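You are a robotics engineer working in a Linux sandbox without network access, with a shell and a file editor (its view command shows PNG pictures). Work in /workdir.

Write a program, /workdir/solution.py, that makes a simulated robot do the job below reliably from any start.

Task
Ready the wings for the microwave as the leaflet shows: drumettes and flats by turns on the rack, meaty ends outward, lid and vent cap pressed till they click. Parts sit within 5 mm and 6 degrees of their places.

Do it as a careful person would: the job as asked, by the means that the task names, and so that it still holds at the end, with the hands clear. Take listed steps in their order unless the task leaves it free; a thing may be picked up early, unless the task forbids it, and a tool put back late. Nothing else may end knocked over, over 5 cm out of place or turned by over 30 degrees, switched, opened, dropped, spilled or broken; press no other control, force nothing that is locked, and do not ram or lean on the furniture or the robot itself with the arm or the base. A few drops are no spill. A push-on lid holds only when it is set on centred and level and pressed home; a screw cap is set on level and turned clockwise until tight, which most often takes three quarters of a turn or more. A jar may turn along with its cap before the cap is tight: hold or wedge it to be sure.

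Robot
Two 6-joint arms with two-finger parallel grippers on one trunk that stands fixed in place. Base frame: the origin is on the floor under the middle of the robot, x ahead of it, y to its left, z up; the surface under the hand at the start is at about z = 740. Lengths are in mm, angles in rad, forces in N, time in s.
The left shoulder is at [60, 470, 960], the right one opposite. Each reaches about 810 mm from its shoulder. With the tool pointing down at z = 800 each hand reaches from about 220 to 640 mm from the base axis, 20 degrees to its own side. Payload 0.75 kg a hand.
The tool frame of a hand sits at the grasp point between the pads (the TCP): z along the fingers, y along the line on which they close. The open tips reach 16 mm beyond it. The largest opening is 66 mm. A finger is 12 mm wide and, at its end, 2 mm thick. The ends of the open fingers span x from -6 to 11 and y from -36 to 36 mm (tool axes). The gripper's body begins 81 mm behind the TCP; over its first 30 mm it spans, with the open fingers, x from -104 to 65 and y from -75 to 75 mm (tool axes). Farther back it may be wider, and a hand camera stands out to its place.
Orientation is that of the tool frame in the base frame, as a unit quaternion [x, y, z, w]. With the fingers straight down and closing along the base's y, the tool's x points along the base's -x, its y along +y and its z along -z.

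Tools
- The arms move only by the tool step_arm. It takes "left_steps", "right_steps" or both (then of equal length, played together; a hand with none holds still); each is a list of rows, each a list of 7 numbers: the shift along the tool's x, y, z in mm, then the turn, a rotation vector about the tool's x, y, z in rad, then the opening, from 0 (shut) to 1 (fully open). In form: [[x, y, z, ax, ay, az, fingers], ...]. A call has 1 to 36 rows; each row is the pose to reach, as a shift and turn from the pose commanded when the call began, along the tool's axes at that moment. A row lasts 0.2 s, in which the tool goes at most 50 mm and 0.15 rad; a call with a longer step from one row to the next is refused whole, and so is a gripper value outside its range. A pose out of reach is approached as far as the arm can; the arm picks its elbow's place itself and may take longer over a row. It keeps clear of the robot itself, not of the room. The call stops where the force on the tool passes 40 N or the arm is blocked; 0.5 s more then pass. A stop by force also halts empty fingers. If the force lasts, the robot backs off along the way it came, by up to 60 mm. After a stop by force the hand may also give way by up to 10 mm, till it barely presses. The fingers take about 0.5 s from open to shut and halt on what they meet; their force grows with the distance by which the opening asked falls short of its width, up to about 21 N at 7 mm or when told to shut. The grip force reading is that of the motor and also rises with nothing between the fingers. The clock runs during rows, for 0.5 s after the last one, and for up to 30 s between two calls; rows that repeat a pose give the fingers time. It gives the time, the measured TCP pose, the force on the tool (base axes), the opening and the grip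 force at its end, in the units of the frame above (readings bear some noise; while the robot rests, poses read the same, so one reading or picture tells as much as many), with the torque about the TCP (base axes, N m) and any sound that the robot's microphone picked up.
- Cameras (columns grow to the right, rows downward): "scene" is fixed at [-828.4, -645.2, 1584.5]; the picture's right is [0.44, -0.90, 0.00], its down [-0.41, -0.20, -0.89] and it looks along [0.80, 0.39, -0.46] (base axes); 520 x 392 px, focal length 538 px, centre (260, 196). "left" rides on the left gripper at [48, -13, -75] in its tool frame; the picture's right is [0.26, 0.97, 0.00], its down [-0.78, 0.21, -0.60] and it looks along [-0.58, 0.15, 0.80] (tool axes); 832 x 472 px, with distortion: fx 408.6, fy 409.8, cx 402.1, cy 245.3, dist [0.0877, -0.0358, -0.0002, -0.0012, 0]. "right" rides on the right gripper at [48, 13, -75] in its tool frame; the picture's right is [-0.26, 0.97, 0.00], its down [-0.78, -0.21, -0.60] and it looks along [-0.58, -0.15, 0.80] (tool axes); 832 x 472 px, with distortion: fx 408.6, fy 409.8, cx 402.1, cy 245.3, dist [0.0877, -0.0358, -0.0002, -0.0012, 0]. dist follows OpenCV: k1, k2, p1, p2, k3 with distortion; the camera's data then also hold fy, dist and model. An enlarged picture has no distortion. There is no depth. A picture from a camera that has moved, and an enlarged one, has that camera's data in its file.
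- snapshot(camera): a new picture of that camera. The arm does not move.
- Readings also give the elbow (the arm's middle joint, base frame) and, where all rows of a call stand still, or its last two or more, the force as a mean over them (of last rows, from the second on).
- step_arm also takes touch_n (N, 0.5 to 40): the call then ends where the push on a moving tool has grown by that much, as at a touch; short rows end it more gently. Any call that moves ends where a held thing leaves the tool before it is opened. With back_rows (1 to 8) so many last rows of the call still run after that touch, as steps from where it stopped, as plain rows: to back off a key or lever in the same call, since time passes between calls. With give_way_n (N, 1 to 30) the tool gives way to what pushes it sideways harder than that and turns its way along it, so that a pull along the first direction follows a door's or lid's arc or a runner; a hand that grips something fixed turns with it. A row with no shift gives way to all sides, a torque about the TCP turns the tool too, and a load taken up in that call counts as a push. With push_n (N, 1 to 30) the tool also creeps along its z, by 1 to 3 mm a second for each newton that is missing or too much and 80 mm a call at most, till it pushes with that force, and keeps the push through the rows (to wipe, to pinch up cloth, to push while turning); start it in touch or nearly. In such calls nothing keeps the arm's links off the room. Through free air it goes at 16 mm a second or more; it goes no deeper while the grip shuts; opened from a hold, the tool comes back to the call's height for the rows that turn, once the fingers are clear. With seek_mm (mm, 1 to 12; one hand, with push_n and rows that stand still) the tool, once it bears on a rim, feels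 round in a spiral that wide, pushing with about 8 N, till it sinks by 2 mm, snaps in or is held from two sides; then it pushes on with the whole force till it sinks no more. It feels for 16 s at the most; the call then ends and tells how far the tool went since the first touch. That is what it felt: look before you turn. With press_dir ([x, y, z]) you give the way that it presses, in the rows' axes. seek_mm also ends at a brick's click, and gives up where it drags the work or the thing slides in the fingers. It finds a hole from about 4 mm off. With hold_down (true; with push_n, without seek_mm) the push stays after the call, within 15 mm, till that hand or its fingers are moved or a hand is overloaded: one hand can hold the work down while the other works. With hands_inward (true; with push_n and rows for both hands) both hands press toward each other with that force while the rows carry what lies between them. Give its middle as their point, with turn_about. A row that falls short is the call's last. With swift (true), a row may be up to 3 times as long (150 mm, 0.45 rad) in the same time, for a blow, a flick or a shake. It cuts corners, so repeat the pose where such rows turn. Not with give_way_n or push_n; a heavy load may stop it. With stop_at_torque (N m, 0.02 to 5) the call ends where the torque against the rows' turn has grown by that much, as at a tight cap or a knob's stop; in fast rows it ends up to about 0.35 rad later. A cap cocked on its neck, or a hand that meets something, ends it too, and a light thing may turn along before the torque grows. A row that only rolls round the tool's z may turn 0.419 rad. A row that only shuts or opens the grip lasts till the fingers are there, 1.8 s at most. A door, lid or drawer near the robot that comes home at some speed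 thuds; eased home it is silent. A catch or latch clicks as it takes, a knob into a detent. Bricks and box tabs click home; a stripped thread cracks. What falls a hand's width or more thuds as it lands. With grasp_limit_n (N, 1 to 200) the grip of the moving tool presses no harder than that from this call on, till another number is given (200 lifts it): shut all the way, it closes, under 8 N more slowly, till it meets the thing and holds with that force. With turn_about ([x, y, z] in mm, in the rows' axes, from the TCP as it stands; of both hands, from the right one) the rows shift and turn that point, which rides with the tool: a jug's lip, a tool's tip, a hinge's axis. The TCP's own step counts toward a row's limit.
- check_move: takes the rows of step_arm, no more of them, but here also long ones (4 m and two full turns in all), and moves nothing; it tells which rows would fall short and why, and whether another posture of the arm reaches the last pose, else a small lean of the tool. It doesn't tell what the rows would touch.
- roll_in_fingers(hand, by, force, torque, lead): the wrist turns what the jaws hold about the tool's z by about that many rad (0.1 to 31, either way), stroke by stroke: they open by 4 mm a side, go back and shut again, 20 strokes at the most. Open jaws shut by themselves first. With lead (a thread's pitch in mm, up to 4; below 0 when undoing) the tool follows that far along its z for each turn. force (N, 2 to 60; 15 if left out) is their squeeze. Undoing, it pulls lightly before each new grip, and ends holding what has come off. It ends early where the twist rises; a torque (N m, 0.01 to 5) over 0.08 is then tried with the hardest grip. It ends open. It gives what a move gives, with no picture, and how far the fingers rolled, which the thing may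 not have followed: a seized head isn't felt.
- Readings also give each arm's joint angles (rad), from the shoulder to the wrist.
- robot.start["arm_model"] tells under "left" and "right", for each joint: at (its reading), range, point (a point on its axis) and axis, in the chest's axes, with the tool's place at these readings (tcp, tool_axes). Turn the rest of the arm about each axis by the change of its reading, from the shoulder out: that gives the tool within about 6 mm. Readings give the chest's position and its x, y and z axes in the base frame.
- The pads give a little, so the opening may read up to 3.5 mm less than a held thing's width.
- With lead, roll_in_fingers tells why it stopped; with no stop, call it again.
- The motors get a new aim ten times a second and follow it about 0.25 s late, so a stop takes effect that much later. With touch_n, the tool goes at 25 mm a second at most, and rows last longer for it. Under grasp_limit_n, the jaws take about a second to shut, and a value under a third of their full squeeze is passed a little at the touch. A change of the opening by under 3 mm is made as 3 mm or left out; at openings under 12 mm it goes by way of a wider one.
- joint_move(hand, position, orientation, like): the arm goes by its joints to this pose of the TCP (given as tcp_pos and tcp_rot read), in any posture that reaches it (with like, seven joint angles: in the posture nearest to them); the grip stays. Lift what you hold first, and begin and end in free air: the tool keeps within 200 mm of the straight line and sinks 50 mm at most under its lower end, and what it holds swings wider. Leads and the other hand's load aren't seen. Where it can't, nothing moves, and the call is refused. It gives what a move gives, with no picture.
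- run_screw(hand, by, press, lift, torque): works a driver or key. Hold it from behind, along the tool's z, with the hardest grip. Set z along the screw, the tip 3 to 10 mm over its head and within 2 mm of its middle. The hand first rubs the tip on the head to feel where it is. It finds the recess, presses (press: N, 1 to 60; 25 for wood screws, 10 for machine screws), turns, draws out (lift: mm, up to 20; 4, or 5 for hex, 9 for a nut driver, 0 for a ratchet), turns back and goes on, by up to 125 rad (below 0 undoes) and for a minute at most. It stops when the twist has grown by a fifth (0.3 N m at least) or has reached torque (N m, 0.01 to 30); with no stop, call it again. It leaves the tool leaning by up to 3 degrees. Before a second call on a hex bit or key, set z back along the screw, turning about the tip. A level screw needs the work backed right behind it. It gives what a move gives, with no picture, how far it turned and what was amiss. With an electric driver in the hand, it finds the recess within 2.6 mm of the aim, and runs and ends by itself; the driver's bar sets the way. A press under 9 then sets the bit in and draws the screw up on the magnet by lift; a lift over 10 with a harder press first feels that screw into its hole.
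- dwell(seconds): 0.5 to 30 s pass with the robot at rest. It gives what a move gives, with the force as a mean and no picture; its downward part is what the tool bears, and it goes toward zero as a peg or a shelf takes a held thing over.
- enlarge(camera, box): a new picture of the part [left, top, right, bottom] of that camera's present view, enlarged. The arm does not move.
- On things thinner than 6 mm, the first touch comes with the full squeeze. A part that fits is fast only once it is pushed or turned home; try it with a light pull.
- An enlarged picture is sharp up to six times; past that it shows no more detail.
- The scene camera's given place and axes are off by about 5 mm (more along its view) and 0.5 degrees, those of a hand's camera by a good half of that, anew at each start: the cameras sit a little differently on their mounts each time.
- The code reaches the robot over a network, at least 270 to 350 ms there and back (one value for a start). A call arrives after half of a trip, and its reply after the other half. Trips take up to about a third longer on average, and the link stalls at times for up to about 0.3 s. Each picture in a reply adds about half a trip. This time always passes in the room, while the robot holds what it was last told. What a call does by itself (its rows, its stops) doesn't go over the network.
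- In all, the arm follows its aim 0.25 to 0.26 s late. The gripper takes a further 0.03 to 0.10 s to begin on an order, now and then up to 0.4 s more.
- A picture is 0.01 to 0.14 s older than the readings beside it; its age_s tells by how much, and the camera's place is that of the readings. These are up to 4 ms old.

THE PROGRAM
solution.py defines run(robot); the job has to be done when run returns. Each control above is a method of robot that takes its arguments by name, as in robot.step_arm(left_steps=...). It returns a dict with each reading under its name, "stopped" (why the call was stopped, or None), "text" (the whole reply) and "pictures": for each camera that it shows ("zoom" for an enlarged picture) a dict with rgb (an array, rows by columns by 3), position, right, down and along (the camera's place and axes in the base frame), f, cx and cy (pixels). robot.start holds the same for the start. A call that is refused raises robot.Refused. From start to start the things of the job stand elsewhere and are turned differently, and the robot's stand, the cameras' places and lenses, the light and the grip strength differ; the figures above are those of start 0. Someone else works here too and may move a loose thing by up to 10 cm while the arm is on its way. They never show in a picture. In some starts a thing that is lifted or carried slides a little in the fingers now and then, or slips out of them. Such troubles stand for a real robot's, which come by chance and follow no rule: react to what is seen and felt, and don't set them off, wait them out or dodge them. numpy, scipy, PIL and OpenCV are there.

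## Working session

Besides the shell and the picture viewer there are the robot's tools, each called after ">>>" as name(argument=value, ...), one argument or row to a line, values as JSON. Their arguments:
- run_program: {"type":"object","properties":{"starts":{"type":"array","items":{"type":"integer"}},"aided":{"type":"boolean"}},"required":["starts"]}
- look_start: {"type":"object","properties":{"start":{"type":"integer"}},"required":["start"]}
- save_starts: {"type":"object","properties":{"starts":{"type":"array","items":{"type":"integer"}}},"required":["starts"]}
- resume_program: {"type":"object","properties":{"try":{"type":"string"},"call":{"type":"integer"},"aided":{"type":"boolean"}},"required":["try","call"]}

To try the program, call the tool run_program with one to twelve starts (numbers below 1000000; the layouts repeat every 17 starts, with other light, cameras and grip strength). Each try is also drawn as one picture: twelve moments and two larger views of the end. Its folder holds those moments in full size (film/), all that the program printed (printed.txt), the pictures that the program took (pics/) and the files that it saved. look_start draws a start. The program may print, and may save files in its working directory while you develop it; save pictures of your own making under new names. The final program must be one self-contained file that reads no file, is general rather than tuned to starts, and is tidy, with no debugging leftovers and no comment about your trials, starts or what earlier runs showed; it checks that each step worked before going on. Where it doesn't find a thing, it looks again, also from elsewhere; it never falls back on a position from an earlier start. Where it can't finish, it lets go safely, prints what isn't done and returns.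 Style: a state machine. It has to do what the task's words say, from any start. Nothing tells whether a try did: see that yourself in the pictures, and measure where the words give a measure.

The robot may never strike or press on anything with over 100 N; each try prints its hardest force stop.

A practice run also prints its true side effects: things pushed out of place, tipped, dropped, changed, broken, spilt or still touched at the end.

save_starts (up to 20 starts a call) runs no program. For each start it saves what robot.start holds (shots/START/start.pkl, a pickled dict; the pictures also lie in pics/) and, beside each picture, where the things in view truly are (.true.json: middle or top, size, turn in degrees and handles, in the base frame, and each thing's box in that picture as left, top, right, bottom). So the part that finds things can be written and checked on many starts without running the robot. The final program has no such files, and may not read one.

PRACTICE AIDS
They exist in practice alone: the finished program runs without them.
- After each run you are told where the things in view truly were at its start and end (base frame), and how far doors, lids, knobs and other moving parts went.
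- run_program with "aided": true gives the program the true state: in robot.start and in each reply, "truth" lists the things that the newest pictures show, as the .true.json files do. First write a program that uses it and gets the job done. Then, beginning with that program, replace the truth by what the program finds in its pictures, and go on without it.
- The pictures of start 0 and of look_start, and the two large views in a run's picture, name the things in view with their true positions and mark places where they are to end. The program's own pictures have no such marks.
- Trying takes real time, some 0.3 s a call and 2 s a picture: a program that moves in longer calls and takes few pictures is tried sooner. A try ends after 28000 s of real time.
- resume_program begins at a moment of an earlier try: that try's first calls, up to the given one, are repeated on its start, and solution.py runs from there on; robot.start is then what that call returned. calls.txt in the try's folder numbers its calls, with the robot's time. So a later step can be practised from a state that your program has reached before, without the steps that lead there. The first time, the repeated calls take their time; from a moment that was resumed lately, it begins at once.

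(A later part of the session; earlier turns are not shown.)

```bash
cd /workdir && cat src/h_bench.py src/i_hands.py
```

```text
# ---------------------------------------------------------------- looking for things

class Bench:
    """What is known of the things on the table, and how the arms look at them."""
    SEARCH = ((520, 220), (330, 220), (330, 470), (560, 470), (330, -30), (560, -30))

    def __init__(self, robot):
        self.arms = self.left, self.right = Arm(robot, "left"), Arm(robot, "right")
        self.places = {}  # the last known pose of each part
        self.platter = [DISH]  # the parts that are together
        self.astray = set()  # parts that may lie tilted, or on top of something
        self.hold = None
        self.stays, self.new_stay = {}, itertools.count()

    def other(self, arm):
        return self.right if arm is self.left else self.left

    def nearest_arm(self, pose):
        return min(self.arms, key=lambda arm: norm(arm.linkage.shoulder - pose[:3, 3]))

    def park(self, arm):
        goal = frame(hand_rotation(0.0), arm.linkage.shoulder + [280, 0, 30])
        if apart(arm.tool, goal) > 40 or arm.tool[2, 3] < CLEAR:
            arm.travel(goal)

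    def use(self, arm):
        """The arm, with the other one out of its way unless that holds something."""
        if not self.hold:
            self.park(self.other(arm))
        return arm

    def views(self, arm, target, distance, count=3, tilt=-0.15):
        """Views of a place, the first from as near the wished pose as can be reached, the others from elsewhere."""
        distances, headings, tilts = options(distance * np.array([1, 1.15, 1.3, 1.5, 1.8]),
                                             np.arange(-2.7, 2.71, 0.3), np.arange(-0.5, 0.71, 0.1))
        poses, cost = arm.vantages(np.array(target, float), distances, headings, tilts)
        cost += 3 * (distances / distance - 1) + 0.2 * headings ** 2 + 3 * (tilts - tilt) ** 2
        if self.hold:
            cost[(apart(poses, self.hold.arm.tool) < 260) | (abs(headings) > 1.3)] = np.inf
        for _ in range(count):
            best = np.argmin(cost)
            if np.isfinite(cost[best]):
                self.use(arm).travel(poses[best])
                yield arm.look()
                cost[abs(headings - headings[best]) < 0.7] = np.inf

    def sweep(self, arm):
        """Views all over an arm's side of the table, each with its middle."""
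        for x, y in self.SEARCH:
            middle = np.array([x, y * np.sign(arm.linkage.shoulder[1]), TABLE])
            for view in self.views(arm, middle, 450, 1):
                yield view, middle

    def screen(self, view, part, pose):
        """Mask of what hides a part that stands at this pose."""
        hidden = view.hidden.copy()
        axis = level(*(self.places[RACK] if part in MESHES else pose)[:2, 3], 0)
        if part in (DISH, RACK):
            hidden |= view.patches(GLAZES.values(), 6)
        if part is RACK and part in self.platter:
            hidden |= 1 - view.outline(carry(axis, circle(117, TABLE + DISH.height)))
        for top in self.platter if part in self.platter or part in MESHES else ():
            if top.seat + top.height > part.seat + part.height + 5:
                hidden |= view.outline(top.hull(raised(axis, top.seat)), 5)
        return hidden

    def sight(self, arm, view, part, near, span):
        """The part's pose, if the view shows it within span of a place."""
        seated, known = part in self.platter, self.places.get(part)
        foot = part.seat if seated else TABLE
        doubt = 8 if len(arm.calibration.sightings) < 4 else 1
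        spread = [5 + doubt, 5 + doubt, 1.5 * doubt, 0.008 * doubt, 0.008 * doubt, 0.05]
        if part in self.astray:
            foot, spread = known[2, 3], [8, 8, 12, 0.2, 0.2, 0.05]
        stencil = part.seated_stencil if seated and part.seated_stencil else part.stencil
        for guess in itertools.chain([] if known is None else [known], spot(view, stencil, near, span, foot)):
            fit = fit_part(view, part, guess, spread, self.screen(view, part, guess))
            if fit.share > 0.55 and fit.count > 15 and np.trace(fit.covariance[:2, :2]) < (1.5 * spread[2]) ** 2:
                pose = fit.pose
                if part not in self.astray:
                    if part in (DISH, RACK) or not seated:
                        pose = self.learn(arm, view, part, fit, foot, 4 + 4 * doubt)
                    pose = set_down(view, part, pose, foot)
                eighths = 0 if known is None else round((yaw_of(known) - yaw_of(pose)) / (np.pi / 4))
                self.places[part] = pose @ level(0, 0, 0, eighths * np.pi / 4)
                return self.places[part]
        return None

    def learn(self, arm, view, part, fit, foot, unmoved):
        """Calibrate on a part that stands level at a known height; gives its corrected pose."""
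        stay, before = self.stays.get((arm, part), (None, None))
        if stay is None or apart(fit.pose, before) > unmoved:
            stay = next(self.new_stay)
        self.stays[arm, part] = stay, arm.calibration.learn(view, fit, stay, foot)
        return self.stays[arm, part][1]

    def sight_platter(self, arm, view, span=130, guides=(COVER, RACK, DISH)):
        """Note where the platter stands, by the first of the guides that the view shows."""
        before = dict(self.places)
        for part in guides:
            if part in self.platter and self.sight(arm, view, part, before[part][:3, 3], span) is not None:
                moved = level(*(self.places[part] - before[part])[:2, 3], 0)
                self.places.update({other: moved @ before[other] for other in self.platter if other is not part})
                if self.hold and apart(self.hold.origin, before[DISH]) < DISH.radius:
                    self.hold = self.hold._replace(origin=moved @ self.hold.origin)
                return True
        return False

    def spy(self, arm, view, part, near, span):
        """Whether the view shows a loose part, or the platter that holds it."""
        if part in self.platter and part in self.places:
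            return self.sight_platter(arm, view, span)
        return self.sight(arm, view, part, near, span) is not None

    def leads(self, part, arms):
        """Places worth a close look: where the part was last seen, then where a search shows it."""
        if part in self.places:
            yield self.places[part]
        for arm in arms:
            for view, middle in self.sweep(arm):
                if self.spy(arm, view, part, middle, 330):
                    yield self.places[part]

    def find(self, part, arm=None):
        """Find a part and look at it closely; gives the view that shows it."""
        for place in self.leads(part, (arm, self.other(arm)) if arm else (self.right, self.left)):
            looker = arm or self.nearest_arm(place)
            for view in self.views(looker, place[:3, 3] + [0, 0, part.height / 2], 200 + part.radius, 2):
                if self.spy(looker, view, part, place[:3, 3], 140):
                    return view
        raise Setback(f"the {part.name} is not to be seen")

    def align(self):
        """Bring the two arms' frames to agree where the dish stands."""
        seen = []
        for arm in self.arms:
            self.find(DISH, arm)
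            seen.append(self.places[DISH])
        if apart(*seen) > 40:
            raise Setback("the dish has moved")
        self.left.calibration.shift += (seen[1] - seen[0])[:2, 3]
        self.stays.clear()

    def calibrate(self, arm, part, count=8):
        """Look at a large part from postures that differ as much as they can."""
        self.find(part, arm)
        choices = options((250, 320, 390), np.arange(-1.5, 1.51, 0.25), np.arange(-0.4, 0.51, 0.15), (-0.35, 0, 0.35))
        tried = [arm.joints]
        while len(arm.calibration.sightings) <= count:
            if len(tried) > 2 * count:
                raise Setback(f"the {part.name} is too hard to see")
            near = self.places[part][:3, 3]
            poses, strain = arm.vantages(near, *choices)
            poses = poses[strain < 1.2]
            novelty = norm((arm.calibration.joints(poses)[:, None] - tried) * [2, 1, 1, 1, 1, 0.7], axis=-1)
            arm.travel(poses[np.argmax(novelty.min(axis=1))])
            tried.append(arm.joints)
            self.sight(arm, arm.look(), part, near, 140)

    def wings_in(self, view, centre, span, expected=()):
        """The wings that a view shows within span of a place; expected: poses at which some may lie."""
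        likely = [(kind, [pose, pose @ level(0, 0, 0, np.pi)])
                  for pose in expected for kind in MESHES if glaze_at(view, kind, pose) > 0.45]
        others = [(kind, guesses) for kind in MESHES for guesses in wing_guesses(view, kind, centre, span, PAN_FLOOR)]
        wings = []
        for kind, guesses in likely + others:
            if all(apart(guesses[0], wing.pose) > 22 for wing in wings):
                guesses = [raised(pose, self.floor_under(view, pose) - pose[2, 3]) for pose in guesses]
                wings += filter(None, [fit_wing(view, kind, guesses, self.screen(view, kind, guesses[0]))])
        return wings

    def floor_under(self, view, pose):
        """The height of what a wing lies on: the rack, the table or the pan."""
        if apart(pose, self.places[DISH]) < DISH.radius:
            return WING["seat"]
        around = view.project(carry(level(*pose[:2, 3], TABLE), circle(48, 0)))
        return TABLE if (view.sample("mint", around) > 0).mean() > 0.6 else PAN_FLOOR

    def clearance(self, views, grid):
        """For each point of a plan grid, how far the nearest thing other than the platter or the table's edge is."""
        bare = np.zeros(grid.shape[:2], bool)
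        for view in views:
            pixels = view.project(grid + [0, 0, TABLE])
            behind_dish = view.shows(pixels, 1 - view.outline(DISH.hull(self.places[DISH]), 6))
            bare |= behind_dish | (plan_view(view, "mint", grid, TABLE) > -0.5) & view.shows(pixels)
        bare = cv2.morphologyEx(bare.astype(np.uint8), cv2.MORPH_CLOSE, np.ones((3, 3)))
        for part, pose in self.places.items():
            if part not in self.platter:
                bare[norm(grid[..., :2] - pose[:2, 3], axis=-1) < part.radius + 8] = 0
        return distance_transform_edt(np.pad(bare, 1))[1:-1, 1:-1] * norm(grid[0, 1] - grid[0, 0])


# ---------------------------------------------------------------- handling things

Plan = namedtuple("Plan", "cost arm tool")
Hold = namedtuple("Hold", "arm part pose origin")  # pose: of the part, in the tool's frame


def grips(part):
    """Tool poses, in the part's frame, in which the fingers can take it."""
    tilts = np.linspace(0, part.lean, 10)
    if part in MESHES:
        heading, outward, roll = options((0, np.pi), np.arange(-20, 31, 5) * DEG, (-4 * DEG, 0, 4 * DEG))
        tilt = outward * np.cos(heading)
    else:
        heading, tilt, roll = options(np.arange(12) * np.pi / 6 if part is DISH else [0], tilts, [0])
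    pads = np.outer(part.tips + 9 * np.cos(tilt) + 6 * abs(np.sin(tilt)), [0, 0, 1]) + [part.handle, 0, 0]
    return frame(hand_rotation(heading, tilt, roll), pads) @ level(*-PAD)


class Hands(Bench):
    """Picks parts up and sets them down."""
    LIFT = 25  # how far a part is moved straight up or down beyond its entry

    def crowding(self, tools, part, place):
        """How deep the open hand would reach into the things around a part's place."""
        hand = np.vstack([*finger_bodies(part.width + 20), PALM])
        points = np.swapaxes(tools[..., :3, :3] @ hand.T, -1, -2) + tools[..., None, :3, 3]
        spared = [part] + (self.platter if apart(place, self.places[DISH]) < DISH.radius or part is DISH else [])
        depth = np.zeros(tools.shape[:-2])
        for other, pose in self.places.items():
            if other not in spared:
                inside = np.minimum(other.radius + 10 - norm(points[..., :2] - pose[:2, 3], axis=-1),
                                    pose[2, 3] + other.height + 6 - points[..., 2])
                depth = np.maximum(depth, inside.max(axis=-1))
        return depth

    def stances(self, arm, part, place, tools):
        """For tool poses in the frame of a part at a place: how each is best turned about it, and the cost."""
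        spins = np.zeros((1, len(tools)))
        if part not in (DISH, *MESHES):
            spins = np.arange(-16, 16)[:, None] * np.pi / 16 + heading_of(arm.tool) - heading_of(place @ tools)
        poses = place @ frame(turn(2, spins), np.zeros(3)) @ tools
        change = np.minimum(0.3, norm(poses[..., :3, :3] - arm.tool[:3, :3], axis=(-1, -2)))
        cost = np.maximum(arm.strain(poses), arm.strain(raised(poses, part.entry + self.LIFT)))
        cost += 0.3 * self.crowding(poses, part, place) + 0.4 * change
        return poses[cost.argmin(axis=0), np.arange(len(tools))], cost.min(axis=0)

    def plan(self, part, source, target, arms=None):
        """The easiest way to take a part from one place to another, with the tool's pose at the first."""
        tools, plans = grips(part), []
        for arm in arms or self.arms:
            (poses, here), (_, there) = (self.stances(arm, part, place, tools) for place in (source, target))
            cost = here + there + 1.5 * np.arccos(-tools[:, 2, 2].clip(-1, 1)) ** 2 + 3 * abs(tools[:, 2, 1])
            plans.append(Plan(cost.min(), arm, poses[cost.argmin()]))
        return min(plans, key=lambda plan: plan.cost)

    def approach(self, arm, part, source, target, locate):
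        """Hover over a part till locate, given a view, finds it where the hand aims; gives it and the tool's pose."""
        aimed = None
        for _ in range(5):
            cost, _, tool = self.plan(part, source, target, [arm])
            if not np.isfinite(cost):
                raise Setback(f"the {part.name} or its place is out of reach")
            if aimed is not None and alike(aimed, tool, 12, 0.2):
                return source, tool
            self.use(arm).travel(arm.aloft(raised(tool, 55) @ level(15, 0, 0), 0))
            aimed, source = tool, locate(arm.look())
            if source is None:
                break
        raise Setback(f"the {part.name} is no longer where it was")

    def reach(self, arm, tool, opening):
        arm.grip(opening)
        arm.move(raised(tool, self.LIFT), 15)
        arm.shift(tool[:3, 3])
        arm.settle(tool[:3, 3])

    def withdraw(self, arm, opening):
        arm.grip(min(FULL_OPENING, opening))
        arm.shift(arm.tool[:3, 3] + [0, 0, 35], stride=6)
        arm.grip(FULL_OPENING)
        self.stays.clear()

    def pick(self, arm, part, source, target, locate):
        source, tool = self.approach(arm, part, source, target, locate)
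        self.reach(arm, tool, min(FULL_OPENING, part.width + 20))
        arm.grip(0, part.squeeze)
        if abs(arm.width + 1.5 - part.width) > 6:
            self.withdraw(arm, part.width + 20)
            raise Setback(f"the fingers missed the {part.name}")
        pose = inv(arm.tool) @ source
        pose[1, 3] -= carry(pose, [part.handle, 0, part.tips + 9])[1]
        self.hold = Hold(arm, part, pose, source)
        self.look_in_hand(standing=True)
        arm.shift(arm.tool[:3, 3] + [0, 0, self.LIFT])
        self.places.pop(part, None)
        self.astray.discard(part)

    def look_in_hand(self, standing=False):
        """Check how the held part sits in the fingers; gives the view, with the part masked."""
        arm, part, pose, _ = self.hold
        if arm.width < part.width / 2:
            raise Setback(f"the {part.name} has slipped out")
        view = arm.look()
        firm = [3, 3, 0.2, 0.004, 0.004, 0.1] if standing else [0.3, 0.3, 0.3, 0.005, 0.005, 0.01]
        fast, slid = (fit_part(view, part, view.tool @ pose, spread, view.hidden)
                      for spread in (firm, [6, 6, 6, 0.15, 0.15, 0.15]))
        fit = slid if slid.share > fast.share + 0.15 else fast
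        if fit.share > 0.4 and (standing or fit is slid):
            self.hold = self.hold._replace(pose=inv(view.tool) @ fit.pose)
        if part in MESHES:
            view.hide(carry(view.tool @ self.hold.pose, MESHES[part].reshape(-1, 3)), 8)
        elif part is not RACK:
            view.hide(part.hull(view.tool @ self.hold.pose), 6)
        return view

    def stance(self, target):
        """The tool's pose that has the held part at a place."""
        arm, part, pose, _ = self.hold
        (tool,), (cost,) = self.stances(arm, part, target, inv(pose)[None])
        if not np.isfinite(cost):
            raise Setback(f"the place for the {part.name} is out of reach")
        return tool

    def bring(self, goal):
        """Take the held part to a tool pose, no higher than it takes to clear what stands near the way."""
        arm, part, pose, _ = self.hold
        if alike(arm.tool, goal, 35, 0.3) and apart(arm.tool, goal) < 15:
            return arm.move(goal, 10)
        way = arm.linkage.forward(arm.linkage.way(arm.joints, arm.calibration.joints(goal), np.linspace(0, 1, 20)))
        tops = [place[2, 3] + other.height for other, place in self.places.items()
                if apart(way, place).min() < other.radius + part.radius + 45]
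        foot = max(tops + [WING["seat"] + DRUMETTE.height]) + 16
        arm.travel(goal, foot + goal[2, 3] - (goal @ pose)[2, 3], 30)

    def put(self, target, locate):
        """Set the held part down on its place, which locate finds anew in each view. The fingers keep their hold."""
        arm, part = self.hold.arm, self.hold.part
        height, low = part.entry + self.LIFT, part.entry + 4
        for _ in range(8):
            aimed = self.stance(target)
            self.bring(arm.aloft(raised(aimed, height), 0))
            seen = locate(self.look_in_hand())
            if seen is not None:
                target = seen
            elif height > low:
                height = min(height + 45, 130)
                continue
            goal = self.stance(target)
            if height > low or not alike(arm.tool, raised(goal, low), 7, 2 * DEG):
                height = low if alike(aimed, goal, 12, 0.2) else part.entry + self.LIFT
            elif self.lower(target, low):
                return
        raise Setback(f"the {part.name} does not find its place")

    def lower(self, target, height):
        """Let the held part down from straight above; if it lands on something higher, lift it again."""
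        arm, foot = self.hold.arm, self.hold.pose[:3, 3]
        arm.settle(target[:3, 3] + [0, 0, height], foot)
        arm.shift(target[:3, 3] + [0, 0, 0.7], foot, 2)
        if self.hold.part in MESHES:
            arm.settle(target[:3, 3] + [0, 0, 0.7], foot)
        self.look_in_hand()
        pose = arm.tool @ self.hold.pose
        if pose[2, 3] < target[2, 3] + 4 and tilt_of(pose) < 6 * DEG:
            return True
        arm.shift(target[:3, 3] + [0, 0, height], foot)
        return False

    def release(self):
        (arm, part, pose, _), self.hold = self.hold, None
        if part not in MESHES:
            self.places[part] = arm.tool @ pose
        self.withdraw(arm, part.width + 13)

    def let_go(self):
        """Put back what is held, or note where it fell, and open the hands."""
        if self.hold:
            arm, part, pose, origin = self.hold
            self.park(self.other(arm))
            arm.grip(0, part.squeeze)
            if arm.width > part.width / 2:
                goal = self.stance(origin)
                self.bring(raised(goal, self.LIFT))
                arm.shift(goal[:3, 3])
            self.release()
            if part not in MESHES:
                self.astray.add(part)
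                self.places[part] = level(*self.places[part][:2, 3], TABLE)
        for arm in self.arms:
            if arm.opening < FULL_OPENING:
                self.withdraw(arm, arm.width + 13)

    def push_down(self, arm, part, forces):
        """Press on the middle of a part with the shut fingertips."""
        top = raised(self.places[part], part.height)
        tips = frame(hand_rotation(0.0, np.linspace(0, 15 * DEG, 4)), np.zeros(3)) @ level(*-TIPS)
        tools, cost = self.stances(arm, part, top, tips)
        if not np.isfinite(cost.min()):
            raise Setback(f"the {part.name} is out of reach")
        tool = tools[np.argmin(cost + np.arange(4) / 4)]
        self.use(arm).travel(raised(tool, 60))
        if not self.sight_platter(arm, arm.look()) or apart(self.places[part], top) > 10:
            raise Setback(f"the {part.name} is no longer where it was")
        self.reach(arm, level(*(self.places[part] - top)[:2, 3], 5) @ tool, 0)
        arm.shift(arm.tool[:3, 3] - [0, 0, 5])
        arm.press(forces)
        self.withdraw(arm, 0)

    def witness(self):
        """Let the idle arm see where the dish stands, as the held rack hides it from the other."""
        watcher = self.other(self.hold.arm)
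        for view in self.views(watcher, self.places[DISH][:3, 3], 400, tilt=0.2):
            view.hidden |= view.patches(["black"], 1)
            if self.sight_platter(watcher, view):
                return True
        return False

    def drag_ends(self, step):
        """The dish's poses, with x along the way, before and after it is drawn by a level step."""
        source = level(*self.places[DISH][:3, 3], np.arctan2(step[1], step[0]))
        return source, source @ level(norm(step) + 14, 0, 0)

    def drag(self, arm, step):
        """Draw the dish along the table with the shut fingers inside its wall."""
        source, target = self.drag_ends(step)

        def locate(view):
            if self.sight_platter(arm, view, 30, (DISH, RACK)) and apart(self.places[DISH], source) < 30:
                return self.drag_ends(step)[0]
            return None

        source, tool = self.approach(arm, DISH, source, target, locate)
        self.reach(arm, tool, 0)
        arm.shift(tool[:3, 3] + (norm(step) + 14) * source[:3, 0], stride=8)
        self.places.update({part: level(*step, 0) @ self.places[part] for part in self.platter})
        arm.shift(arm.tool[:3, 3] - 10 * source[:3, 0])
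        self.withdraw(arm, 0)
```

```bash
cd /workdir && cat src/j_job.py; cat dev/z1.py dev/wrap.py dev/mk.sh dev/dv.py dev/show.py
```

```text
# ---------------------------------------------------------------- the job

class Job:
    """The state machine. Each state looks before it acts, so it can be run again after a setback."""
    SETBACKS = 7  # a state is given up after so many in a row
    BASES = {RACK: DISH, POT: RACK, LID: POT, COVER: DISH, CAP: COVER}
    # What shows the platter's place past a part.
    GUIDES = {RACK: [DISH], POT: [RACK, DISH], LID: [RACK, DISH], COVER: [LID], CAP: [COVER, LID]}
    FORCES = {LID: (10, 15, 20, 26), CAP: (13, 17, 21, 26)}

    def __init__(self, robot):
        self.hands = Hands(robot)
        self.states = [
            ("looking round", self.survey),
            ("dish in reach", self.place_dish),
            ("rack in the dish", lambda: self.seat(RACK)),
            ("sauce pot in the hub", lambda: self.seat(POT)),
            ("lid clicked on", lambda: self.seat(LID)),
            ("dish in reach", self.place_dish),
            ("drumettes on the rack", lambda: self.lay(DRUMETTE)),
            ("flats on the rack", lambda: self.lay(FLAT)),
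            ("cover on the dish", lambda: self.seat(COVER)),
            ("vent cap clicked on", lambda: self.seat(CAP))]
        self.latched = set()
        self.pan = None
        self.parity = self.corrections = 0

    def run(self):
        state = setbacks = 0
        while state < len(self.states) and setbacks < self.SETBACKS:
            name, step = self.states[state]
            try:
                self.hands.let_go()
                state, setbacks = state + step(), 0
            except Setback as setback:
                print(f"{name}: {setback}")
                setbacks += 1
        self.stand_clear()
        left_over = dict.fromkeys(name for name, _ in self.states[state:])
        print("Not done: " + ", ".join(left_over) if left_over else "The wings are ready for the microwave.")

    def stand_clear(self):
        for _ in range(3):
            try:
                self.hands.let_go()
                for arm in self.hands.arms:
                    self.hands.park(arm)
                return
            except Setback as setback:
                print(f"standing clear: {setback}")

    # Each state gives True when it is done, and False when it has made headway and is to run again.

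    def survey(self):
        hands = self.hands
        hands.calibrate(hands.left, RACK)
        hands.calibrate(hands.right, DISH)
        for arm in (hands.right, hands.left):
            for view, middle in hands.sweep(arm):
                for part in self.BASES.keys() - hands.places.keys():
                    hands.sight(arm, view, part, middle, 330)
                if hands.places.keys() >= self.BASES.keys():
                    return True
        return True

    def place_dish(self):
        """Draw the dish to where both arms reach it."""
        hands = self.hands
        for _ in range(3):
            arm = hands.nearest_arm(hands.places[DISH])
            hands.find(DISH, arm)
            way = self.way_for_dish(arm)
            if not way:
                break
            hands.drag(*way)
        hands.align()
        return True

    def awkwardness(self, points):
        left, right = (norm(points - arm.linkage.shoulder[:2], axis=-1) for arm in self.hands.arms)
        beyond = np.maximum(0, [left - 560, right - 575, left - 680, right - 625])
        return np.tensordot([1, 2, 4, 4], beyond, 1) / 20

    def way_for_dish(self, arm):
        """An arm and a step over free table that bring the dish to a clearly better place, if there are such."""
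        hands = self.hands
        start = hands.places[DISH][:2, 3]
        if self.awkwardness(start) < 0.8:
            return None
        grid = plan_grid(start, 450, 5.0)
        room = hands.clearance(list(hands.views(arm, [330, start[1] / 2, TABLE], 450)), grid)
        steps = grid[room > 140][:, :2] - start
        cells = ((np.linspace(0, 1, 30)[:, None, None] * steps + 450) / 5).round().astype(int)
        steps = steps[room[cells[..., 0], cells[..., 1]].min(axis=0) > min(132, room[90, 90] - 3)]
        gains = self.awkwardness(start) - self.awkwardness(start + steps) - norm(steps, axis=1) / 400
        for best in np.argsort(-gains)[:(gains > 0.9).sum():5]:
            plan = hands.plan(DISH, *hands.drag_ends(steps[best]))
            if plan.cost < 4:
                return plan.arm, steps[best]
        return None

    def seat_of(self, part):
        return level(*self.hands.places[self.BASES[part]][:2, 3], part.seat)

    def seat(self, part):
        """Put a round part on the platter, press it home if it latches, and check it."""
        hands = self.hands
        if part not in hands.platter:
            self.fetch(part)
        sits = self.sits(part)
        if sits and part in self.FORCES and part not in self.latched:
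            arm, clicks = hands.right, hands.right.clicks
            hands.push_down(arm, part, self.FORCES[part])
            if arm.clicks > clicks:
                self.latched.add(part)
                return False
        elif sits:
            return True
        hands.platter.remove(part)
        hands.astray.add(part)
        self.latched.discard(part)
        raise Setback(f"the {part.name} does not sit right")

    def sits(self, part):
        """Whether a part is seen level and centred on the platter."""
        hands, arm = self.hands, self.hands.right
        for view in hands.views(arm, self.seat_of(part)[:3, 3] + [0, 0, part.height / 2], 300, 4):
            if hands.sight_platter(arm, view, guides=self.GUIDES[part]):
                pose = hands.sight(arm, view, part, self.seat_of(part)[:3, 3], 15)
                if pose is not None and apart(pose, self.seat_of(part)) < 4.5:
                    return True
        return False

    def fetch(self, part):
        hands = self.hands
        hands.find(part)
        cost, arm, _ = hands.plan(part, hands.places[part], self.seat_of(part))
        if cost > 4 and LID not in hands.platter:
            self.place_dish()
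            arm = hands.plan(part, hands.places[part], self.seat_of(part)).arm

        def locate_seat(view):
            seen = hands.witness() if part is RACK else hands.sight_platter(arm, view, guides=self.GUIDES[part])
            return self.seat_of(part) if seen else None

        hands.pick(arm, part, hands.places[part], self.seat_of(part),
                   lambda view: hands.sight(arm, view, part, hands.places[part][:3, 3], 110))
        clicks = arm.clicks
        hands.put(self.seat_of(part), locate_seat)
        if part in self.FORCES and arm.clicks == clicks:
            arm.press(self.FORCES[part][:3])
        if arm.clicks > clicks:
            self.latched.add(part)
        hands.release()
        hands.places[part] = level(*hands.places[part][:2, 3], part.seat, yaw_of(hands.places[part]))
        hands.platter.append(part)

    def inspect(self):
        """The rack's bays, and the wings that lie on the platter. What seems amiss is seen from three sides."""
        hands = self.hands
        near = norm(hands.places[DISH][:2, 3] - hands.left.linkage.shoulder[:2]) < 620
        arm, sightings, result = hands.left if near else hands.right, [], None
        for count, view in enumerate(hands.views(arm, hands.places[DISH][:3, 3] + [0, 0, 20], 290, 5, -0.35), 1):
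            if not hands.sight_platter(arm, view, guides=[RACK]):
                continue
            rack = hands.places[RACK]
            for part in (DISH, LID):
                hands.sight(arm, view, part, rack[:3, 3], 15)
            bays = [rack @ bay for bay in BAYS]
            sightings += [wing._replace(pose=inv(rack) @ wing.pose)
                          for wing in hands.wings_in(view, rack[:3, 3], 110, bays)]
            wings = [wing._replace(pose=rack @ wing.pose) for wing in consensus(sightings)]
            taken = [bay for bay in bays if sum(glaze_at(view, kind, bay) for kind in MESHES) > 0.4]
            if all(any(apart(bay, wing.pose) < 40 for wing in wings) for bay in taken):
                result = bays, wings
                if count >= 3 or all(any(self.lies_in(wing, bay) for bay in bays) for wing in wings):
                    break
        if result is None:
            hands.find(DISH)
            raise Setback("the wings on the rack are not clearly seen")
        return result

    def lies_in(self, wing, bay):
        slack = 1.3 if self.corrections > 3 else 1.0
        return apart(wing.pose, bay) < 3.3 * slack and abs(wrap(yaw_of(wing.pose) - yaw_of(bay))) < 4 * DEG * slack

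    def lay(self, kind):
        """Lay one wing, or put one right. A wing for a bay that only the other arm reaches goes by way of a near one."""
        hands = self.hands
        bays, wings = self.inspect()
        votes = Counter((int(np.argmin(apart(np.array(bays), wing.pose))) + (wing.kind is FLAT)) % 2 for wing in wings)
        if votes[1 - self.parity] > votes[self.parity] + 1:
            self.parity = 1 - self.parity
        own = {each: sorted(bays[(self.parity + (each is FLAT)) % 2::2],
                            key=lambda bay: -norm(bay[:3, 3] - hands.left.linkage.shoulder)) for each in MESHES}
        relay = own[FLAT][-1]

        def free(each, mover=None):
            return [bay for bay in own[each] if all(apart(bay, w.pose) > 30 for w in wings if w is not mover)]

        for wing in wings:
            waiting = apart(wing.pose, relay) < 30 and free(wing.kind)
            if waiting or not any(self.lies_in(wing, bay) for bay in own[wing.kind]):
                goals = free(wing.kind) if waiting else sorted(free(wing.kind, wing), key=lambda b: apart(b, wing.pose))
                if goals:
                    self.corrections += not waiting
                    if self.corrections > 16:
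                        raise Setback("the wings do not stay in their places")
                    self.move_wing(wing, goals[0])
                    return False
        if not free(kind):
            return True
        loose = self.loose_wings(kind)
        for goal, limit in ((free(kind)[0], 3.0), (relay, np.inf)):
            cost, wing = min(((hands.plan(kind, wing.pose, goal).cost, wing) for wing in loose), key=lambda c: c[0])
            if cost < limit:
                self.move_wing(wing, goal)
                return False
        raise Setback(f"no {kind.name} can be brought to the rack")

    def loose_wings(self, kind):
        """Wings of a kind that lie in the pan, or else anywhere on the table."""
        hands = self.hands
        at_pan = [] if self.pan is None else ((view, self.pan) for view in hands.views(hands.left, self.pan, 330, 2))
        for view, middle in itertools.chain(at_pan, hands.sweep(hands.left), hands.sweep(hands.right)):
            wings = [wing for wing in hands.wings_in(view, middle, 260)
                     if apart(wing.pose, hands.places[DISH]) > DISH.radius]
            if any(wing.kind is kind for wing in wings):
                self.pan = np.mean([wing.pose[:3, 3] for wing in wings], axis=0)
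                return [wing for wing in wings if wing.kind is kind]
        raise Setback(f"no {kind.name} is to be seen")

    def move_wing(self, wing, goal):
        hands = self.hands
        arm, bay = hands.plan(wing.kind, wing.pose, goal).arm, inv(hands.places[RACK]) @ goal

        def locate_wing(view):
            seen = [w for w in hands.wings_in(view, wing.pose[:3, 3], 30, [wing.pose]) if w.kind is wing.kind]
            return min(seen, key=lambda w: apart(w.pose, wing.pose)).pose if seen else None

        def locate_bay(view):
            before = hands.places[DISH]
            seen = hands.sight_platter(arm, view, guides=(DISH, RACK, LID))
            if seen and apart(hands.places[DISH], before) > 8:
                seen = hands.sight(arm, view, RACK, hands.places[DISH][:3, 3], 15) is not None
            return hands.places[RACK] @ bay if seen else None

        hands.pick(arm, wing.kind, wing.pose, goal, locate_wing)
        hands.put(goal, locate_bay)
        hands.release()


def run(robot):
    Job(robot).run()
def tline(r,part,pose):
    t=tru(r,part,pose[:3,3]) if part in MESHES else tru(r,part)
    if t is None: return 'no truth'
    return 'err %s yaw %.1f tilt %.1f/%.0f'%((pose[:3,3]-t[:3]).round(1),np.degrees(wrap(yaw_of(pose)-np.radians(t[3]),2*np.pi if part in MESHES else np.pi/4)),np.degrees(tilt_of(pose)),t[4])
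_run=run
def run(robot):
    r=Logged(robot); watch(r); J=Job(r); H=J.hands; out=open('trace.txt','w'); last={}
    def P(*a): print(len(r.log)-1,'L%d'%(len(r.looks)-1),*a,file=out); out.flush()
    g=globals(); f0=g['fit_part']
    def fp(view,part,*a,**k):
        f=f0(view,part,*a,**k); last.setdefault('fits',[]).append('%.2f/%d'%(f.share,f.count)); return f
    g['fit_part']=fp
    def fits(): return ' '.join(last.pop('fits',[]))
    spy(Bench,'sight',lambda res,s,arm,view,part,near,span:P('  sight',arm.side,part.name,None if res is None else '%s %s'%(res[:3,3].round(1),tline(r,part,res)),fits()))
    spy(Bench,'wings_in',lambda res,s,*a:(fits(),[P('  wing',w.kind.name,w.pose[:3,3].round(1),tline(r,w.kind,w.pose),'sure %.2f'%w.sure) for w in res]))
    spy(Hands,'look_in_hand',lambda res,s,**k:P('  held',s.hold.part.name,s.hold.pose[:3,3].round(1),(s.hold.arm.tool@s.hold.pose)[:3,3].round(1),tline(r,s.hold.part,s.hold.arm.tool@s.hold.pose),fits(),'w',s.hold.arm.width))
    spy(Hands,'approach',lambda res,s,arm,part,*a:P('approach',arm.side,part.name,'tool',res[1][:3,3].round(),'lean %.0f'%np.degrees(np.arccos(-res[1][2,2])),'q',arm.calibration.joints(res[1])))
    spy(Hands,'reach',lambda res,s,arm,tool,o:P(' reached',gap(tool,arm.tool)/[1,1,1,DEG,DEG,DEG]))
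    spy(Hands,'lower',lambda res,s,t,h:P(' lowered',res,gap(t,s.hold.arm.tool@s.hold.pose)/[1,1,1,DEG,DEG,DEG],'q',s.hold.arm.joints,'F',s.hold.arm.reply[s.hold.arm.side+'_contact_force']))
    spy(Hands,'witness',lambda res,s:P('  witness',res,s.places[DISH][:3,3].round(1),tline(r,DISH,s.places[DISH]),fits()))
    spy(Hands,'drag',lambda res,s,arm,step:P('dragged',arm.side,step))
    spy(Arm,'press',lambda res,a,f:P(' pressed',a.clicks,[(np.round(x[2][a.side+'_contact_force']),np.round(x[2][a.side+'_tcp_pos'],1)) for x in r.log[-5:] if a.side+'_tcp_pos' in x[2]]))
    spy(Arm,'take_in',lambda res,a,rep:[P('  !!',x) for x in odd(rep) if x and not x.startswith('stops so')])
    spy(Job,'move_wing',lambda res,s,w,goal:P('MOVED',w.kind.name,'corrections',s.corrections))
    def wrapstate(name,f):
        def h():
            P('STATE',name,'cpu %.0f'%_tm.process_time())
            try: return f()
            except Setback as e: P('SETBACK',e); raise
        return h
    J.states=[(n,wrapstate(n,f)) for n,f in J.states]
    try: J.run()
    except Exception: _tb.print_exc()
    finally: r.save(); print('calls',len(r.log),'looks',len(r.looks),'clock',H.left.reply['clock'],H.right.reply['clock'])


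# ======== dev only
import pickle as _pk, time as _tm, traceback as _tb
np.set_printoptions(precision=2, suppress=True, linewidth=170)
class Logged:
    def __init__(s, robot):
        s._r=robot; s.start=robot.start; s.Refused=robot.Refused; s.log=[('start',None,s._strip(robot.start))]; s.truth={}; s.looks=[]; s.seen=[]
        s._truth(robot.start)
    def _strip(s,r):
        d={k:v for k,v in r.items() if k!='pictures'}
        d['pictures']={c:{k:v for k,v in p.items() if k!='rgb'} for c,p in r.get('pictures',{}).items()}
        return d
    def _truth(s,r):
        if r.get('truth') is not None: s.seen=r['truth']; s.truth.update({t['name']:t for t in r['truth']})
    def __getattr__(s,name):
        def call(**k):
            try: r=getattr(s._r,name)(**k)
            except s.Refused as e:
                s.log.append((name,k,{'refused':str(e),'pictures':{}})); raise
            s.log.append((name,k,s._strip(r))); s._truth(r); return r
        return call
    def save(s): _pk.dump((s.log,s.looks),open('log.pkl','wb'))
def odd(reply):
    return [x for x in reply['text'].split('\n') if not x.startswith(('left_','right_','clock','chest','left joints','right joints','head '))]
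NAMES={'dish':'round baking dish','rack':'crisping rack','pot':'sauce pot','lid':'sauce pot lid','cap':'vent cap','cover':'splash cover','drumette':'barbecue drumette','flat':'honey wing flat'}
UN=np.repeat([DEG,1,DEG,1,DEG],[6,3,3,1,2])
def spy(cls,name,fn):
    f=getattr(cls,name)
    def g(*a,**k):
        r=f(*a,**k); fn(r,*a,**k); return r
    setattr(cls,name,g)
def tru(r,part,near=None):
    ts=[t for t in r.seen if t['name']==NAMES[part.name]] or ([r.truth[NAMES[part.name]]] if NAMES[part.name] in r.truth and near is None else [])
    if not ts: return None
    t=ts[0] if near is None else min(ts,key=lambda t:norm(np.array(t['centre'][:2])-near[:2]))
    return np.array([*t['centre'][:2],t['foot_top_z'][0],t['yaw'],t['tilt']])
def watch(r):
    def rec(v,arm): r.looks.append(dict(call=len(r.log)-1,side=arm.side,error=arm.calibration.error.copy(),doubt=arm.calibration.doubt.copy(),shift=arm.calibration.shift.copy(),width=arm.width)); v.n=len(r.looks)-1
    spy(Arm,'look',rec)
#!/bin/bash
# mk.sh [devfile]: builds solution.py
cd /workdir; cat src/[a-z]_*.py > solution.py
if [ -n "$1" ]; then cat dev/wrap.py dev/$1 >> solution.py; fi
python3 -m py_compile solution.py && wc -l solution.py
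import pickle,glob,json,sys,os
src=''.join(open(f).read() for f in sorted(glob.glob('/workdir/src/[a-z]_*.py')))
open('/tmp/lib_all.py','w').write(src)
exec(compile(src,'/tmp/lib_all.py','exec'))
from PIL import Image
np.set_printoptions(precision=2, suppress=True, linewidth=170)
def tcp(r,h): return frame(Rotation.from_quat(r[h+'_tcp_rot']).as_matrix(),r[h+'_tcp_pos'])
def oldlog(run):
    L=pickle.load(open('/workdir/runs/'+run+'/log.pkl','rb')); out=[]; last=None
    for n,k,r in L:
        if 'left_tcp_pos' in r: last=r
        for c,p in r['pictures'].items():
            out.append(dict(pic=p,kind=c,cam=k['camera'] if c=='zoom' else c,read=last,truth=r.get('truth')))
    return L[0][2],out
def dots(im,uv,col=(255,0,255),s=1,r=1):
    for u in uv:
        if 0<=u[0]<im.shape[1]/s and 0<=u[1]<im.shape[0]/s:
            c=(int(round((u[0]+.5)*s-.5)),int(round((u[1]+.5)*s-.5)))
            if r: cv2.circle(im,c,r,col,-1)
            else: im[min(c[1],im.shape[0]-1),min(c[0],im.shape[1]-1)]=col
def sheet(ims,cols,scale=1.,out='/tmp/a.png'):
    ims=[cv2.resize(np.ascontiguousarray(i),None,fx=scale,fy=scale,interpolation=cv2.INTER_AREA) for i in ims]
    h=max(i.shape[0] for i in ims); w=max(i.shape[1] for i in ims)
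    W=np.zeros((h*((len(ims)+cols-1)//cols),w*cols,3),np.uint8)
    for k,i in enumerate(ims): W[k//cols*h:k//cols*h+i.shape[0],k%cols*w:k%cols*w+i.shape[1]]=i
    Image.fromarray(W).save(out)
class Run:
    """pictures of a logged run"""
    def __init__(s,run):
        s.dir=glob.glob('/workdir/runs/'+run+'*')[0] if not os.path.isdir('/workdir/runs/'+run) else '/workdir/runs/'+run
        s.log,s.looks=pickle.load(open(s.dir+'/log.pkl','rb')); s.start=s.log[0][2]
        s.files=[f for f in sorted(glob.glob(s.dir+'/pics/*.png'),key=lambda f:int(os.path.basename(f).split('_')[0])) if not os.path.basename(f).startswith('000')]
        s.cal={}
        for h in ('left','right'):
            s.cal[h]=Calibration(Linkage(s.start,h),inv(tcp(s.start,h))@camera_pose(s.start['pictures'][h]))
    def __len__(s): return len(s.looks)
    def view(s,i,final=False):
        l=s.looks[i]; h=l['side']; c=s.cal[h]; src=[x for x in s.looks if x['side']==h][-1] if final else l
        c.error,c.doubt,c.shift=src['error'],src['doubt'],src.get('shift',np.zeros(2)); r=s.log[l['call']][2]
        p=dict(r['pictures'][h]); p['rgb']=np.array(Image.open(s.files[i]).convert('RGB'))
        v=c.view(p,l['width']); v.truth=r.get('truth'); v.side=h; v.call=l['call']; v.width=l['width']; return v
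def overlay(v,part,pose,hidden,reach=3,gamma=0.6):
    im=(255*(v.rgb/255.)**gamma).astype(np.uint8)
    im[hidden>0]=im[hidden>0]//2+np.array([0,0,50],np.uint8)
    local,normal,found,good=trace(v,pose,part.edges(carry(inv(pose),v.eye)),reach,hidden)
    px=v.project(carry(pose,local)); miss=((found-px)*normal).sum(1)
    ok=good&(abs(miss)<1.2*max(1,part.roughness*v.focal[0]/norm(pose[:3,3]-v.eye)/1.2))
    dots(im,px[ok],(0,255,0),r=1); dots(im,px[good&~ok],(255,255,0),r=1); dots(im,px[~good],(255,0,0),r=1)
    return im
exec(open('/workdir/dev/dv.py').read())
R=Run(sys.argv[1]); ims=[]
for i in map(int,sys.argv[4:]):
    v=R.view(i); im=v.rgb.copy(); cv2.putText(im,str(i),(8,30),0,1,(255,0,255),2); ims.append(im)
sheet(ims,int(sys.argv[2]),float(sys.argv[3]))
```

```bash
cd /workdir && grep -n "STATE\|SETBACK\|MOVED\|lowered\|wing " runs/021_start14/trace.txt | sed -n 1,140p | cut -c1-190
```

```text
1:0 L-1 STATE looking round cpu 1
28:70 L20 STATE dish in reach cpu 7
42:152 L36 STATE rack in the dish cpu 9
55:184 L44  lowered True [  0.73   2.15  -0.84   0.13   0.03 -16.54] q [-0.88  1.26  0.71 -0.09  0.58  0.19] F [-11.4, 13.1, 3.6]
58:193 L45 STATE sauce pot in the hub cpu 12
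69:220 L51  lowered True [ 0.21  0.15  0.98  0.09 -0.03 -2.37] q [ 0.76  1.16  0.71  0.01  1.12 -0.31] F [2.2, 2.1, 2.4]
72:227 L52 STATE lid clicked on cpu 14
83:255 L58  lowered True [  1.11  -0.43   2.33   1.76  -0.34 122.2 ] q [ 0.77  1.14  0.68 -0.02  1.18 -0.07] F [1.5, 1.9, 2.8]
88:264 L59 STATE dish in reach cpu 16
97:314 L70 STATE drumettes on the rack cpu 18
101:322 L72   wing drumette [378.3 113.8 744. ] err [1.3 2.8 0. ] yaw -1.1 tilt 0.0/0 sure 0.57
102:322 L72   wing drumette [376.1 176.4 744. ] err [2.1 1.4 0. ] yaw -0.7 tilt 0.0/0 sure 0.43
103:322 L72   wing flat [460.4 310.6 744. ] err [2.4 1.6 0. ] yaw -1.2 tilt 0.0/0 sure 0.44
104:322 L72   wing flat [464.6 246.9 744. ] err [2.6 1.9 0. ] yaw -0.6 tilt 0.0/0 sure 0.33
105:322 L72   wing flat [468.7 183.2 744. ] err [2.7 2.2 0. ] yaw -1.0 tilt 0.0/0 sure 0.37
106:322 L72   wing flat [473.  119.2 744. ] err [1.  2.2 0. ] yaw -0.5 tilt 0.0/0 sure 0.27
107:326 L73   wing drumette [375.8 176.4 744. ] err [1.8 1.4 0. ] yaw -0.8 tilt 0.0/0 sure 0.51
116:349 L77  lowered True [ 0.85 -1.95  0.24  0.31  0.44 -0.42] q [-0.96  1.12  0.85 -0.01  1.16  0.15] F [-7.0, 10.2, 2.8]
117:352 L77 MOVED drumette corrections 0
118:352 L77 STATE drumettes on the rack cpu 21
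122:358 L78   wing drumette [383.3   6.1 749. ] err [1.3 2.1 0. ] yaw -0.2 tilt 0.0/0 sure 0.45
123:362 L79   wing drumette [383.    6.6 749. ] err [1.  2.6 0. ] yaw 0.2 tilt 0.0/0 sure 0.62
132:387 L83  lowered True [ 0.88  1.24  1.5  -0.43  0.59 -0.7 ] q [ 0.74  1.28  0.53 -0.1   1.33  1.01] F [8.9, 7.9, -0.8]
133:390 L83 MOVED drumette corrections 0
134:390 L83 STATE drumettes on the rack cpu 23
138:394 L84   wing drumette [484.4 -78.1 749. ] err [0.4 3.9 0. ] yaw -0.9 tilt 0.0/0 sure 0.43
139:399 L85   wing drumette [370.2 241.5 744. ] err [2.2 2.5 0. ] yaw -1.1 tilt 0.0/0 sure 0.51
140:399 L85   wing flat [460.4 310.9 744. ] err [2.4 1.9 0. ] yaw -0.8 tilt 0.0/0 sure 0.25
141:399 L85   wing flat [464.3 246.8 744. ] err [2.3 1.8 0. ] yaw -1.2 tilt 0.0/0 sure 0.44
142:399 L85   wing flat [468.2 183.1 744. ] err [2.2 2.1 0. ] yaw -0.9 tilt 0.0/0 sure 0.35
143:399 L85   wing flat [472.5 119.  744. ] err [0.5 2.  0. ] yaw -0.7 tilt 0.0/0 sure 0.31
144:403 L86   wing drumette [371.1 241.8 744. ] err [3.1 2.8 0. ] yaw -1.0 tilt 0.0/0 sure 0.53
153:424 L90  lowered True [-0.34  0.22  0.85  0.48  0.48  0.06] q [-0.97  1.12  0.85  0.01  1.17  0.12] F [-4.9, 9.2, 2.4]
154:427 L90 MOVED drumette corrections 0
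155:427 L90 STATE drumettes on the rack cpu 25
159:433 L91   wing drumette [382.    7.5 749. ] err [1.  2.5 0. ] yaw 0.1 tilt 0.0/0 sure 0.28
160:437 L92   wing drumette [382.2   7.8 749. ] err [1.2 2.8 0. ] yaw -0.5 tilt 0.0/0 sure 0.55
180:464 L101 SETBACK the drumette does not find its place
```

```bash
cd /workdir && cat runs/021_start14/printed.txt | tail -20; ls runs/021_start14 runs/021_start14/film; cat dev/e9.py
```

```text
drumettes on the rack: the drumette does not find its place
drumettes on the rack: the place for the drumette is out of reach
drumettes on the rack: the place for the drumette is out of reach
drumettes on the rack: the place for the drumette is out of reach
drumettes on the rack: the place for the drumette is out of reach
drumettes on the rack: the place for the drumette is out of reach
drumettes on the rack: the place for the drumette is out of reach
standing clear: the place for the drumette is out of reach
standing clear: the place for the drumette is out of reach
standing clear: the place for the drumette is out of reach
Not done: drumettes on the rack, flats on the rack, cover on the dish, vent cap clicked on
calls 474 looks 102 clock 895.8 972.3
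runs/021_start14:
calls.txt
film
film.png
log.pkl
pics
printed.txt
solution.py
trace.txt

runs/021_start14/film:
00_0s.png
01_41s.png
02_81s.png
03_112s.png
04_167s.png
05_237s.png
06_329s.png
07_455s.png
08_630s.png
09_739s.png
10_868s.png
11_972s.png
exec(open('/workdir/dev/dv.py').read())
import re
rows=[]
for run in ('020','021_start1','021_start8','021_start12','021_start14'):
    R=Run(run); T=open(R.dir+'/trace.txt').read().split('\n'); 
    k=[i for i,l in enumerate(T) if 'STATE drum' in l][0]
    ref=[np.array(re.search(r'err \[(.*?)\]',l).group(1).split(),float) for l in T[k:] if re.search(r'sight \w+ rack \[',l)]
    off=np.median(ref,axis=0); print(run,off)
    for l in T[k:]:
        m=re.match(r'\d+ L(\d+)\s+sight (\w+) dish',l)
        if not m: continue
        v=R.view(int(m.group(1))); t=[t for t in v.truth if t['name']=='round baking dish']
        if not t: continue
        p=level(*(np.array(t[0]['centre'][:2])+off[:2]),740); eye=carry(inv(p),v.eye)
        hid=v.hidden|v.patches(GLAZES.values(),6)
        e=ring_edge(eye,123,30,None,green=1,greenness=0.5)
        local,normal,found,good=trace(v,p,[e],14,hid)
        if not len(local): continue
        out=local*[1,1,0]/123; px=v.project(carry(p,local)); dr=((v.project(carry(p,local+.1*out))-px)*normal).sum(1)*10
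        miss=((found-px)*normal).sum(1)/dr; ray=local-eye; ang=np.degrees(np.arctan2((ray*out).sum(1),-ray[:,2]))
        rows+=[(a,b,norm(eye-[0,0,30]),len(ref),m.group(2)=='left') for a,b in zip(ang[good],miss[good])]
o=np.array(rows)
for near in (1,0):
  for a in range(-40,70,8):
    line=''
    for rr in np.unique(o[:,3]):
        m=o[(o[:,0]>=a)&(o[:,0]<a+8)&((o[:,2]<230)==near)&(o[:,3]==rr)]
        line+='  %5.1f(%4d)'%(np.median(m[:,1]),len(m)) if len(m)>5 else '       -     '
    print('close' if near else 'far  ',a,line)
```

```bash
cd /workdir && python3 dev/show.py 021_start14 2 0.8 84 78 91 71 && sed -n 134,138p runs/021_start14/trace.txt | cut -c1-200; sed -n 155,182p runs/021_start14/trace.txt | cut -c1-200
```

```text
390 L83 STATE drumettes on the rack cpu 23
394 L84   sight right rack [416.9 -58.1 745. ] err [0.9 1.9 0. ] yaw 0.5 tilt 0.0/0 0.82/449
394 L84   sight right dish [417.3 -60.5 740. ] err [1.3 2.5 0. ] yaw -20.2 tilt 0.0/0 0.95/82
394 L84   sight right lid [416.2 -57.7 790. ] err [1.2 2.3 0. ] yaw -11.9 tilt 0.0/0 0.84/54
394 L84   wing drumette [484.4 -78.1 749. ] err [0.4 3.9 0. ] yaw -0.9 tilt 0.0/0 sure 0.43
427 L90 STATE drumettes on the rack cpu 25
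433 L91   sight right rack [416.9 -57.8 745. ] err [0.9 3.2 0. ] yaw 0.5 tilt 0.0/0 0.82/406
433 L91   sight right dish [417.3 -60.2 740. ] err [1.3 2.8 0. ] yaw -20.3 tilt 0.0/0 0.99/86
433 L91   sight right lid [416.2 -57.3 790. ] err [1.2 2.7 0. ] yaw -11.9 tilt 0.0/0 0.85/56
433 L91   wing drumette [382.    7.5 749. ] err [1.  2.5 0. ] yaw 0.1 tilt 0.0/0 sure 0.28
437 L92   wing drumette [382.2   7.8 749. ] err [1.2 2.8 0. ] yaw -0.5 tilt 0.0/0 sure 0.55
437 L92 approach right drumette tool [374.  23. 777.] lean 5 q [ 0.98  1.24  0.62  0.05  1.27 -1.2 ]
442 L92  reached [-0.47 -0.55  0.31  0.33 -0.04  0.22]
445 L93   held drumette [20.  -1.4 25.4] [383.2   7.9 749.1] err [3.2 2.9 0.1] yaw -0.7 tilt 0.1/0 0.81/34 0.86/37 w 33.2
450 L94   held drumette [20.  -1.4 25.4] [484.8 -79.6 784. ] err [ 0.8  1.4 35. ] yaw -0.8 tilt 0.2/0 0.81/35 0.76/32 w 33.2
450 L94   sight right dish [417.6 -60.6 740. ] err [1.6 2.4 0. ] yaw -20.3 tilt 0.0/0 0.97/38
452 L95   held drumette [22.8 -4.4 18.4] [483.4 -80.4 776. ] err [ 3.4  3.6 14. ] yaw -7.1 tilt 9.0/30 0.33/13 0.60/24 w 30.4
452 L95   sight right dish [417.7 -60.6 740. ] err [1.7 2.4 0. ] yaw -20.3 tilt 0.0/0 0.94/29
454 L96   held drumette [24.  -4.  15.2] [486.6 -76.7 775.1] err [-3.4 -1.7 27.1] yaw 3.2 tilt 7.5/2 0.42/17 0.65/24 w 30.0
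454 L96   sight right dish [417.2 -59.9 740. ] err [1.2 3.1 0. ] yaw -20.3 tilt 0.0/0 1.00/22
456 L97   held drumette [24.  -4.  15.2] [489.  -74.8 777. ] err [-3.   0.2 31. ] yaw 0.6 tilt 1.9/8 0.68/26 0.74/26 w 29.6
456 L97   sight right dish [418.2 -60.3 740. ] err [2.2 2.7 0. ] yaw -20.3 tilt 0.0/0 1.00/24
458 L98   held drumette [22.7 -3.3  9.9] [491.  -74.1 782.1] err [-1.   1.9 36.1] yaw 1.3 tilt 8.0/10 0.61/23 0.78/29 w 28.8
458 L98   sight right dish [418.2 -60.6 740. ] err [2.2 2.4 0. ] yaw -20.3 tilt 0.0/0 1.00/23
460 L99   held drumette [26.2 -5.   8.2] [488.  -74.5 782.4] err [-5.   4.5 36.4] yaw -1.2 tilt 2.3/9 0.38/14 0.63/22 w 28.8
460 L99   sight right dish [417.9 -60.4 740. ] err [1.9 2.6 0. ] yaw -20.3 tilt 0.0/0 1.00/21
462 L100   held drumette [27.3 -4.9  8.3] [488.8 -73.2 781.8] err [ 1.8  6.8 16.8] yaw -2.7 tilt 5.4/25 0.53/19 0.71/25 w 29.2
462 L100   sight right dish [418.2 -60.5 740. ] err [2.2 2.5 0. ] yaw -20.3 tilt 0.0/0 1.00/18
464 L101   held drumette [27.3 -4.9  8.3] [489.8 -72.8 779.4] err [-4.2  5.2 31.4] yaw -1.6 tilt 2.0/0 0.70/26 0.66/23 w 30.0
464 L101   sight right dish [418.1 -60.4 740. ] err [2.1 2.6 0. ] yaw -20.3 tilt 0.0/0 0.95/18
464 L101 SETBACK the drumette does not find its place
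```

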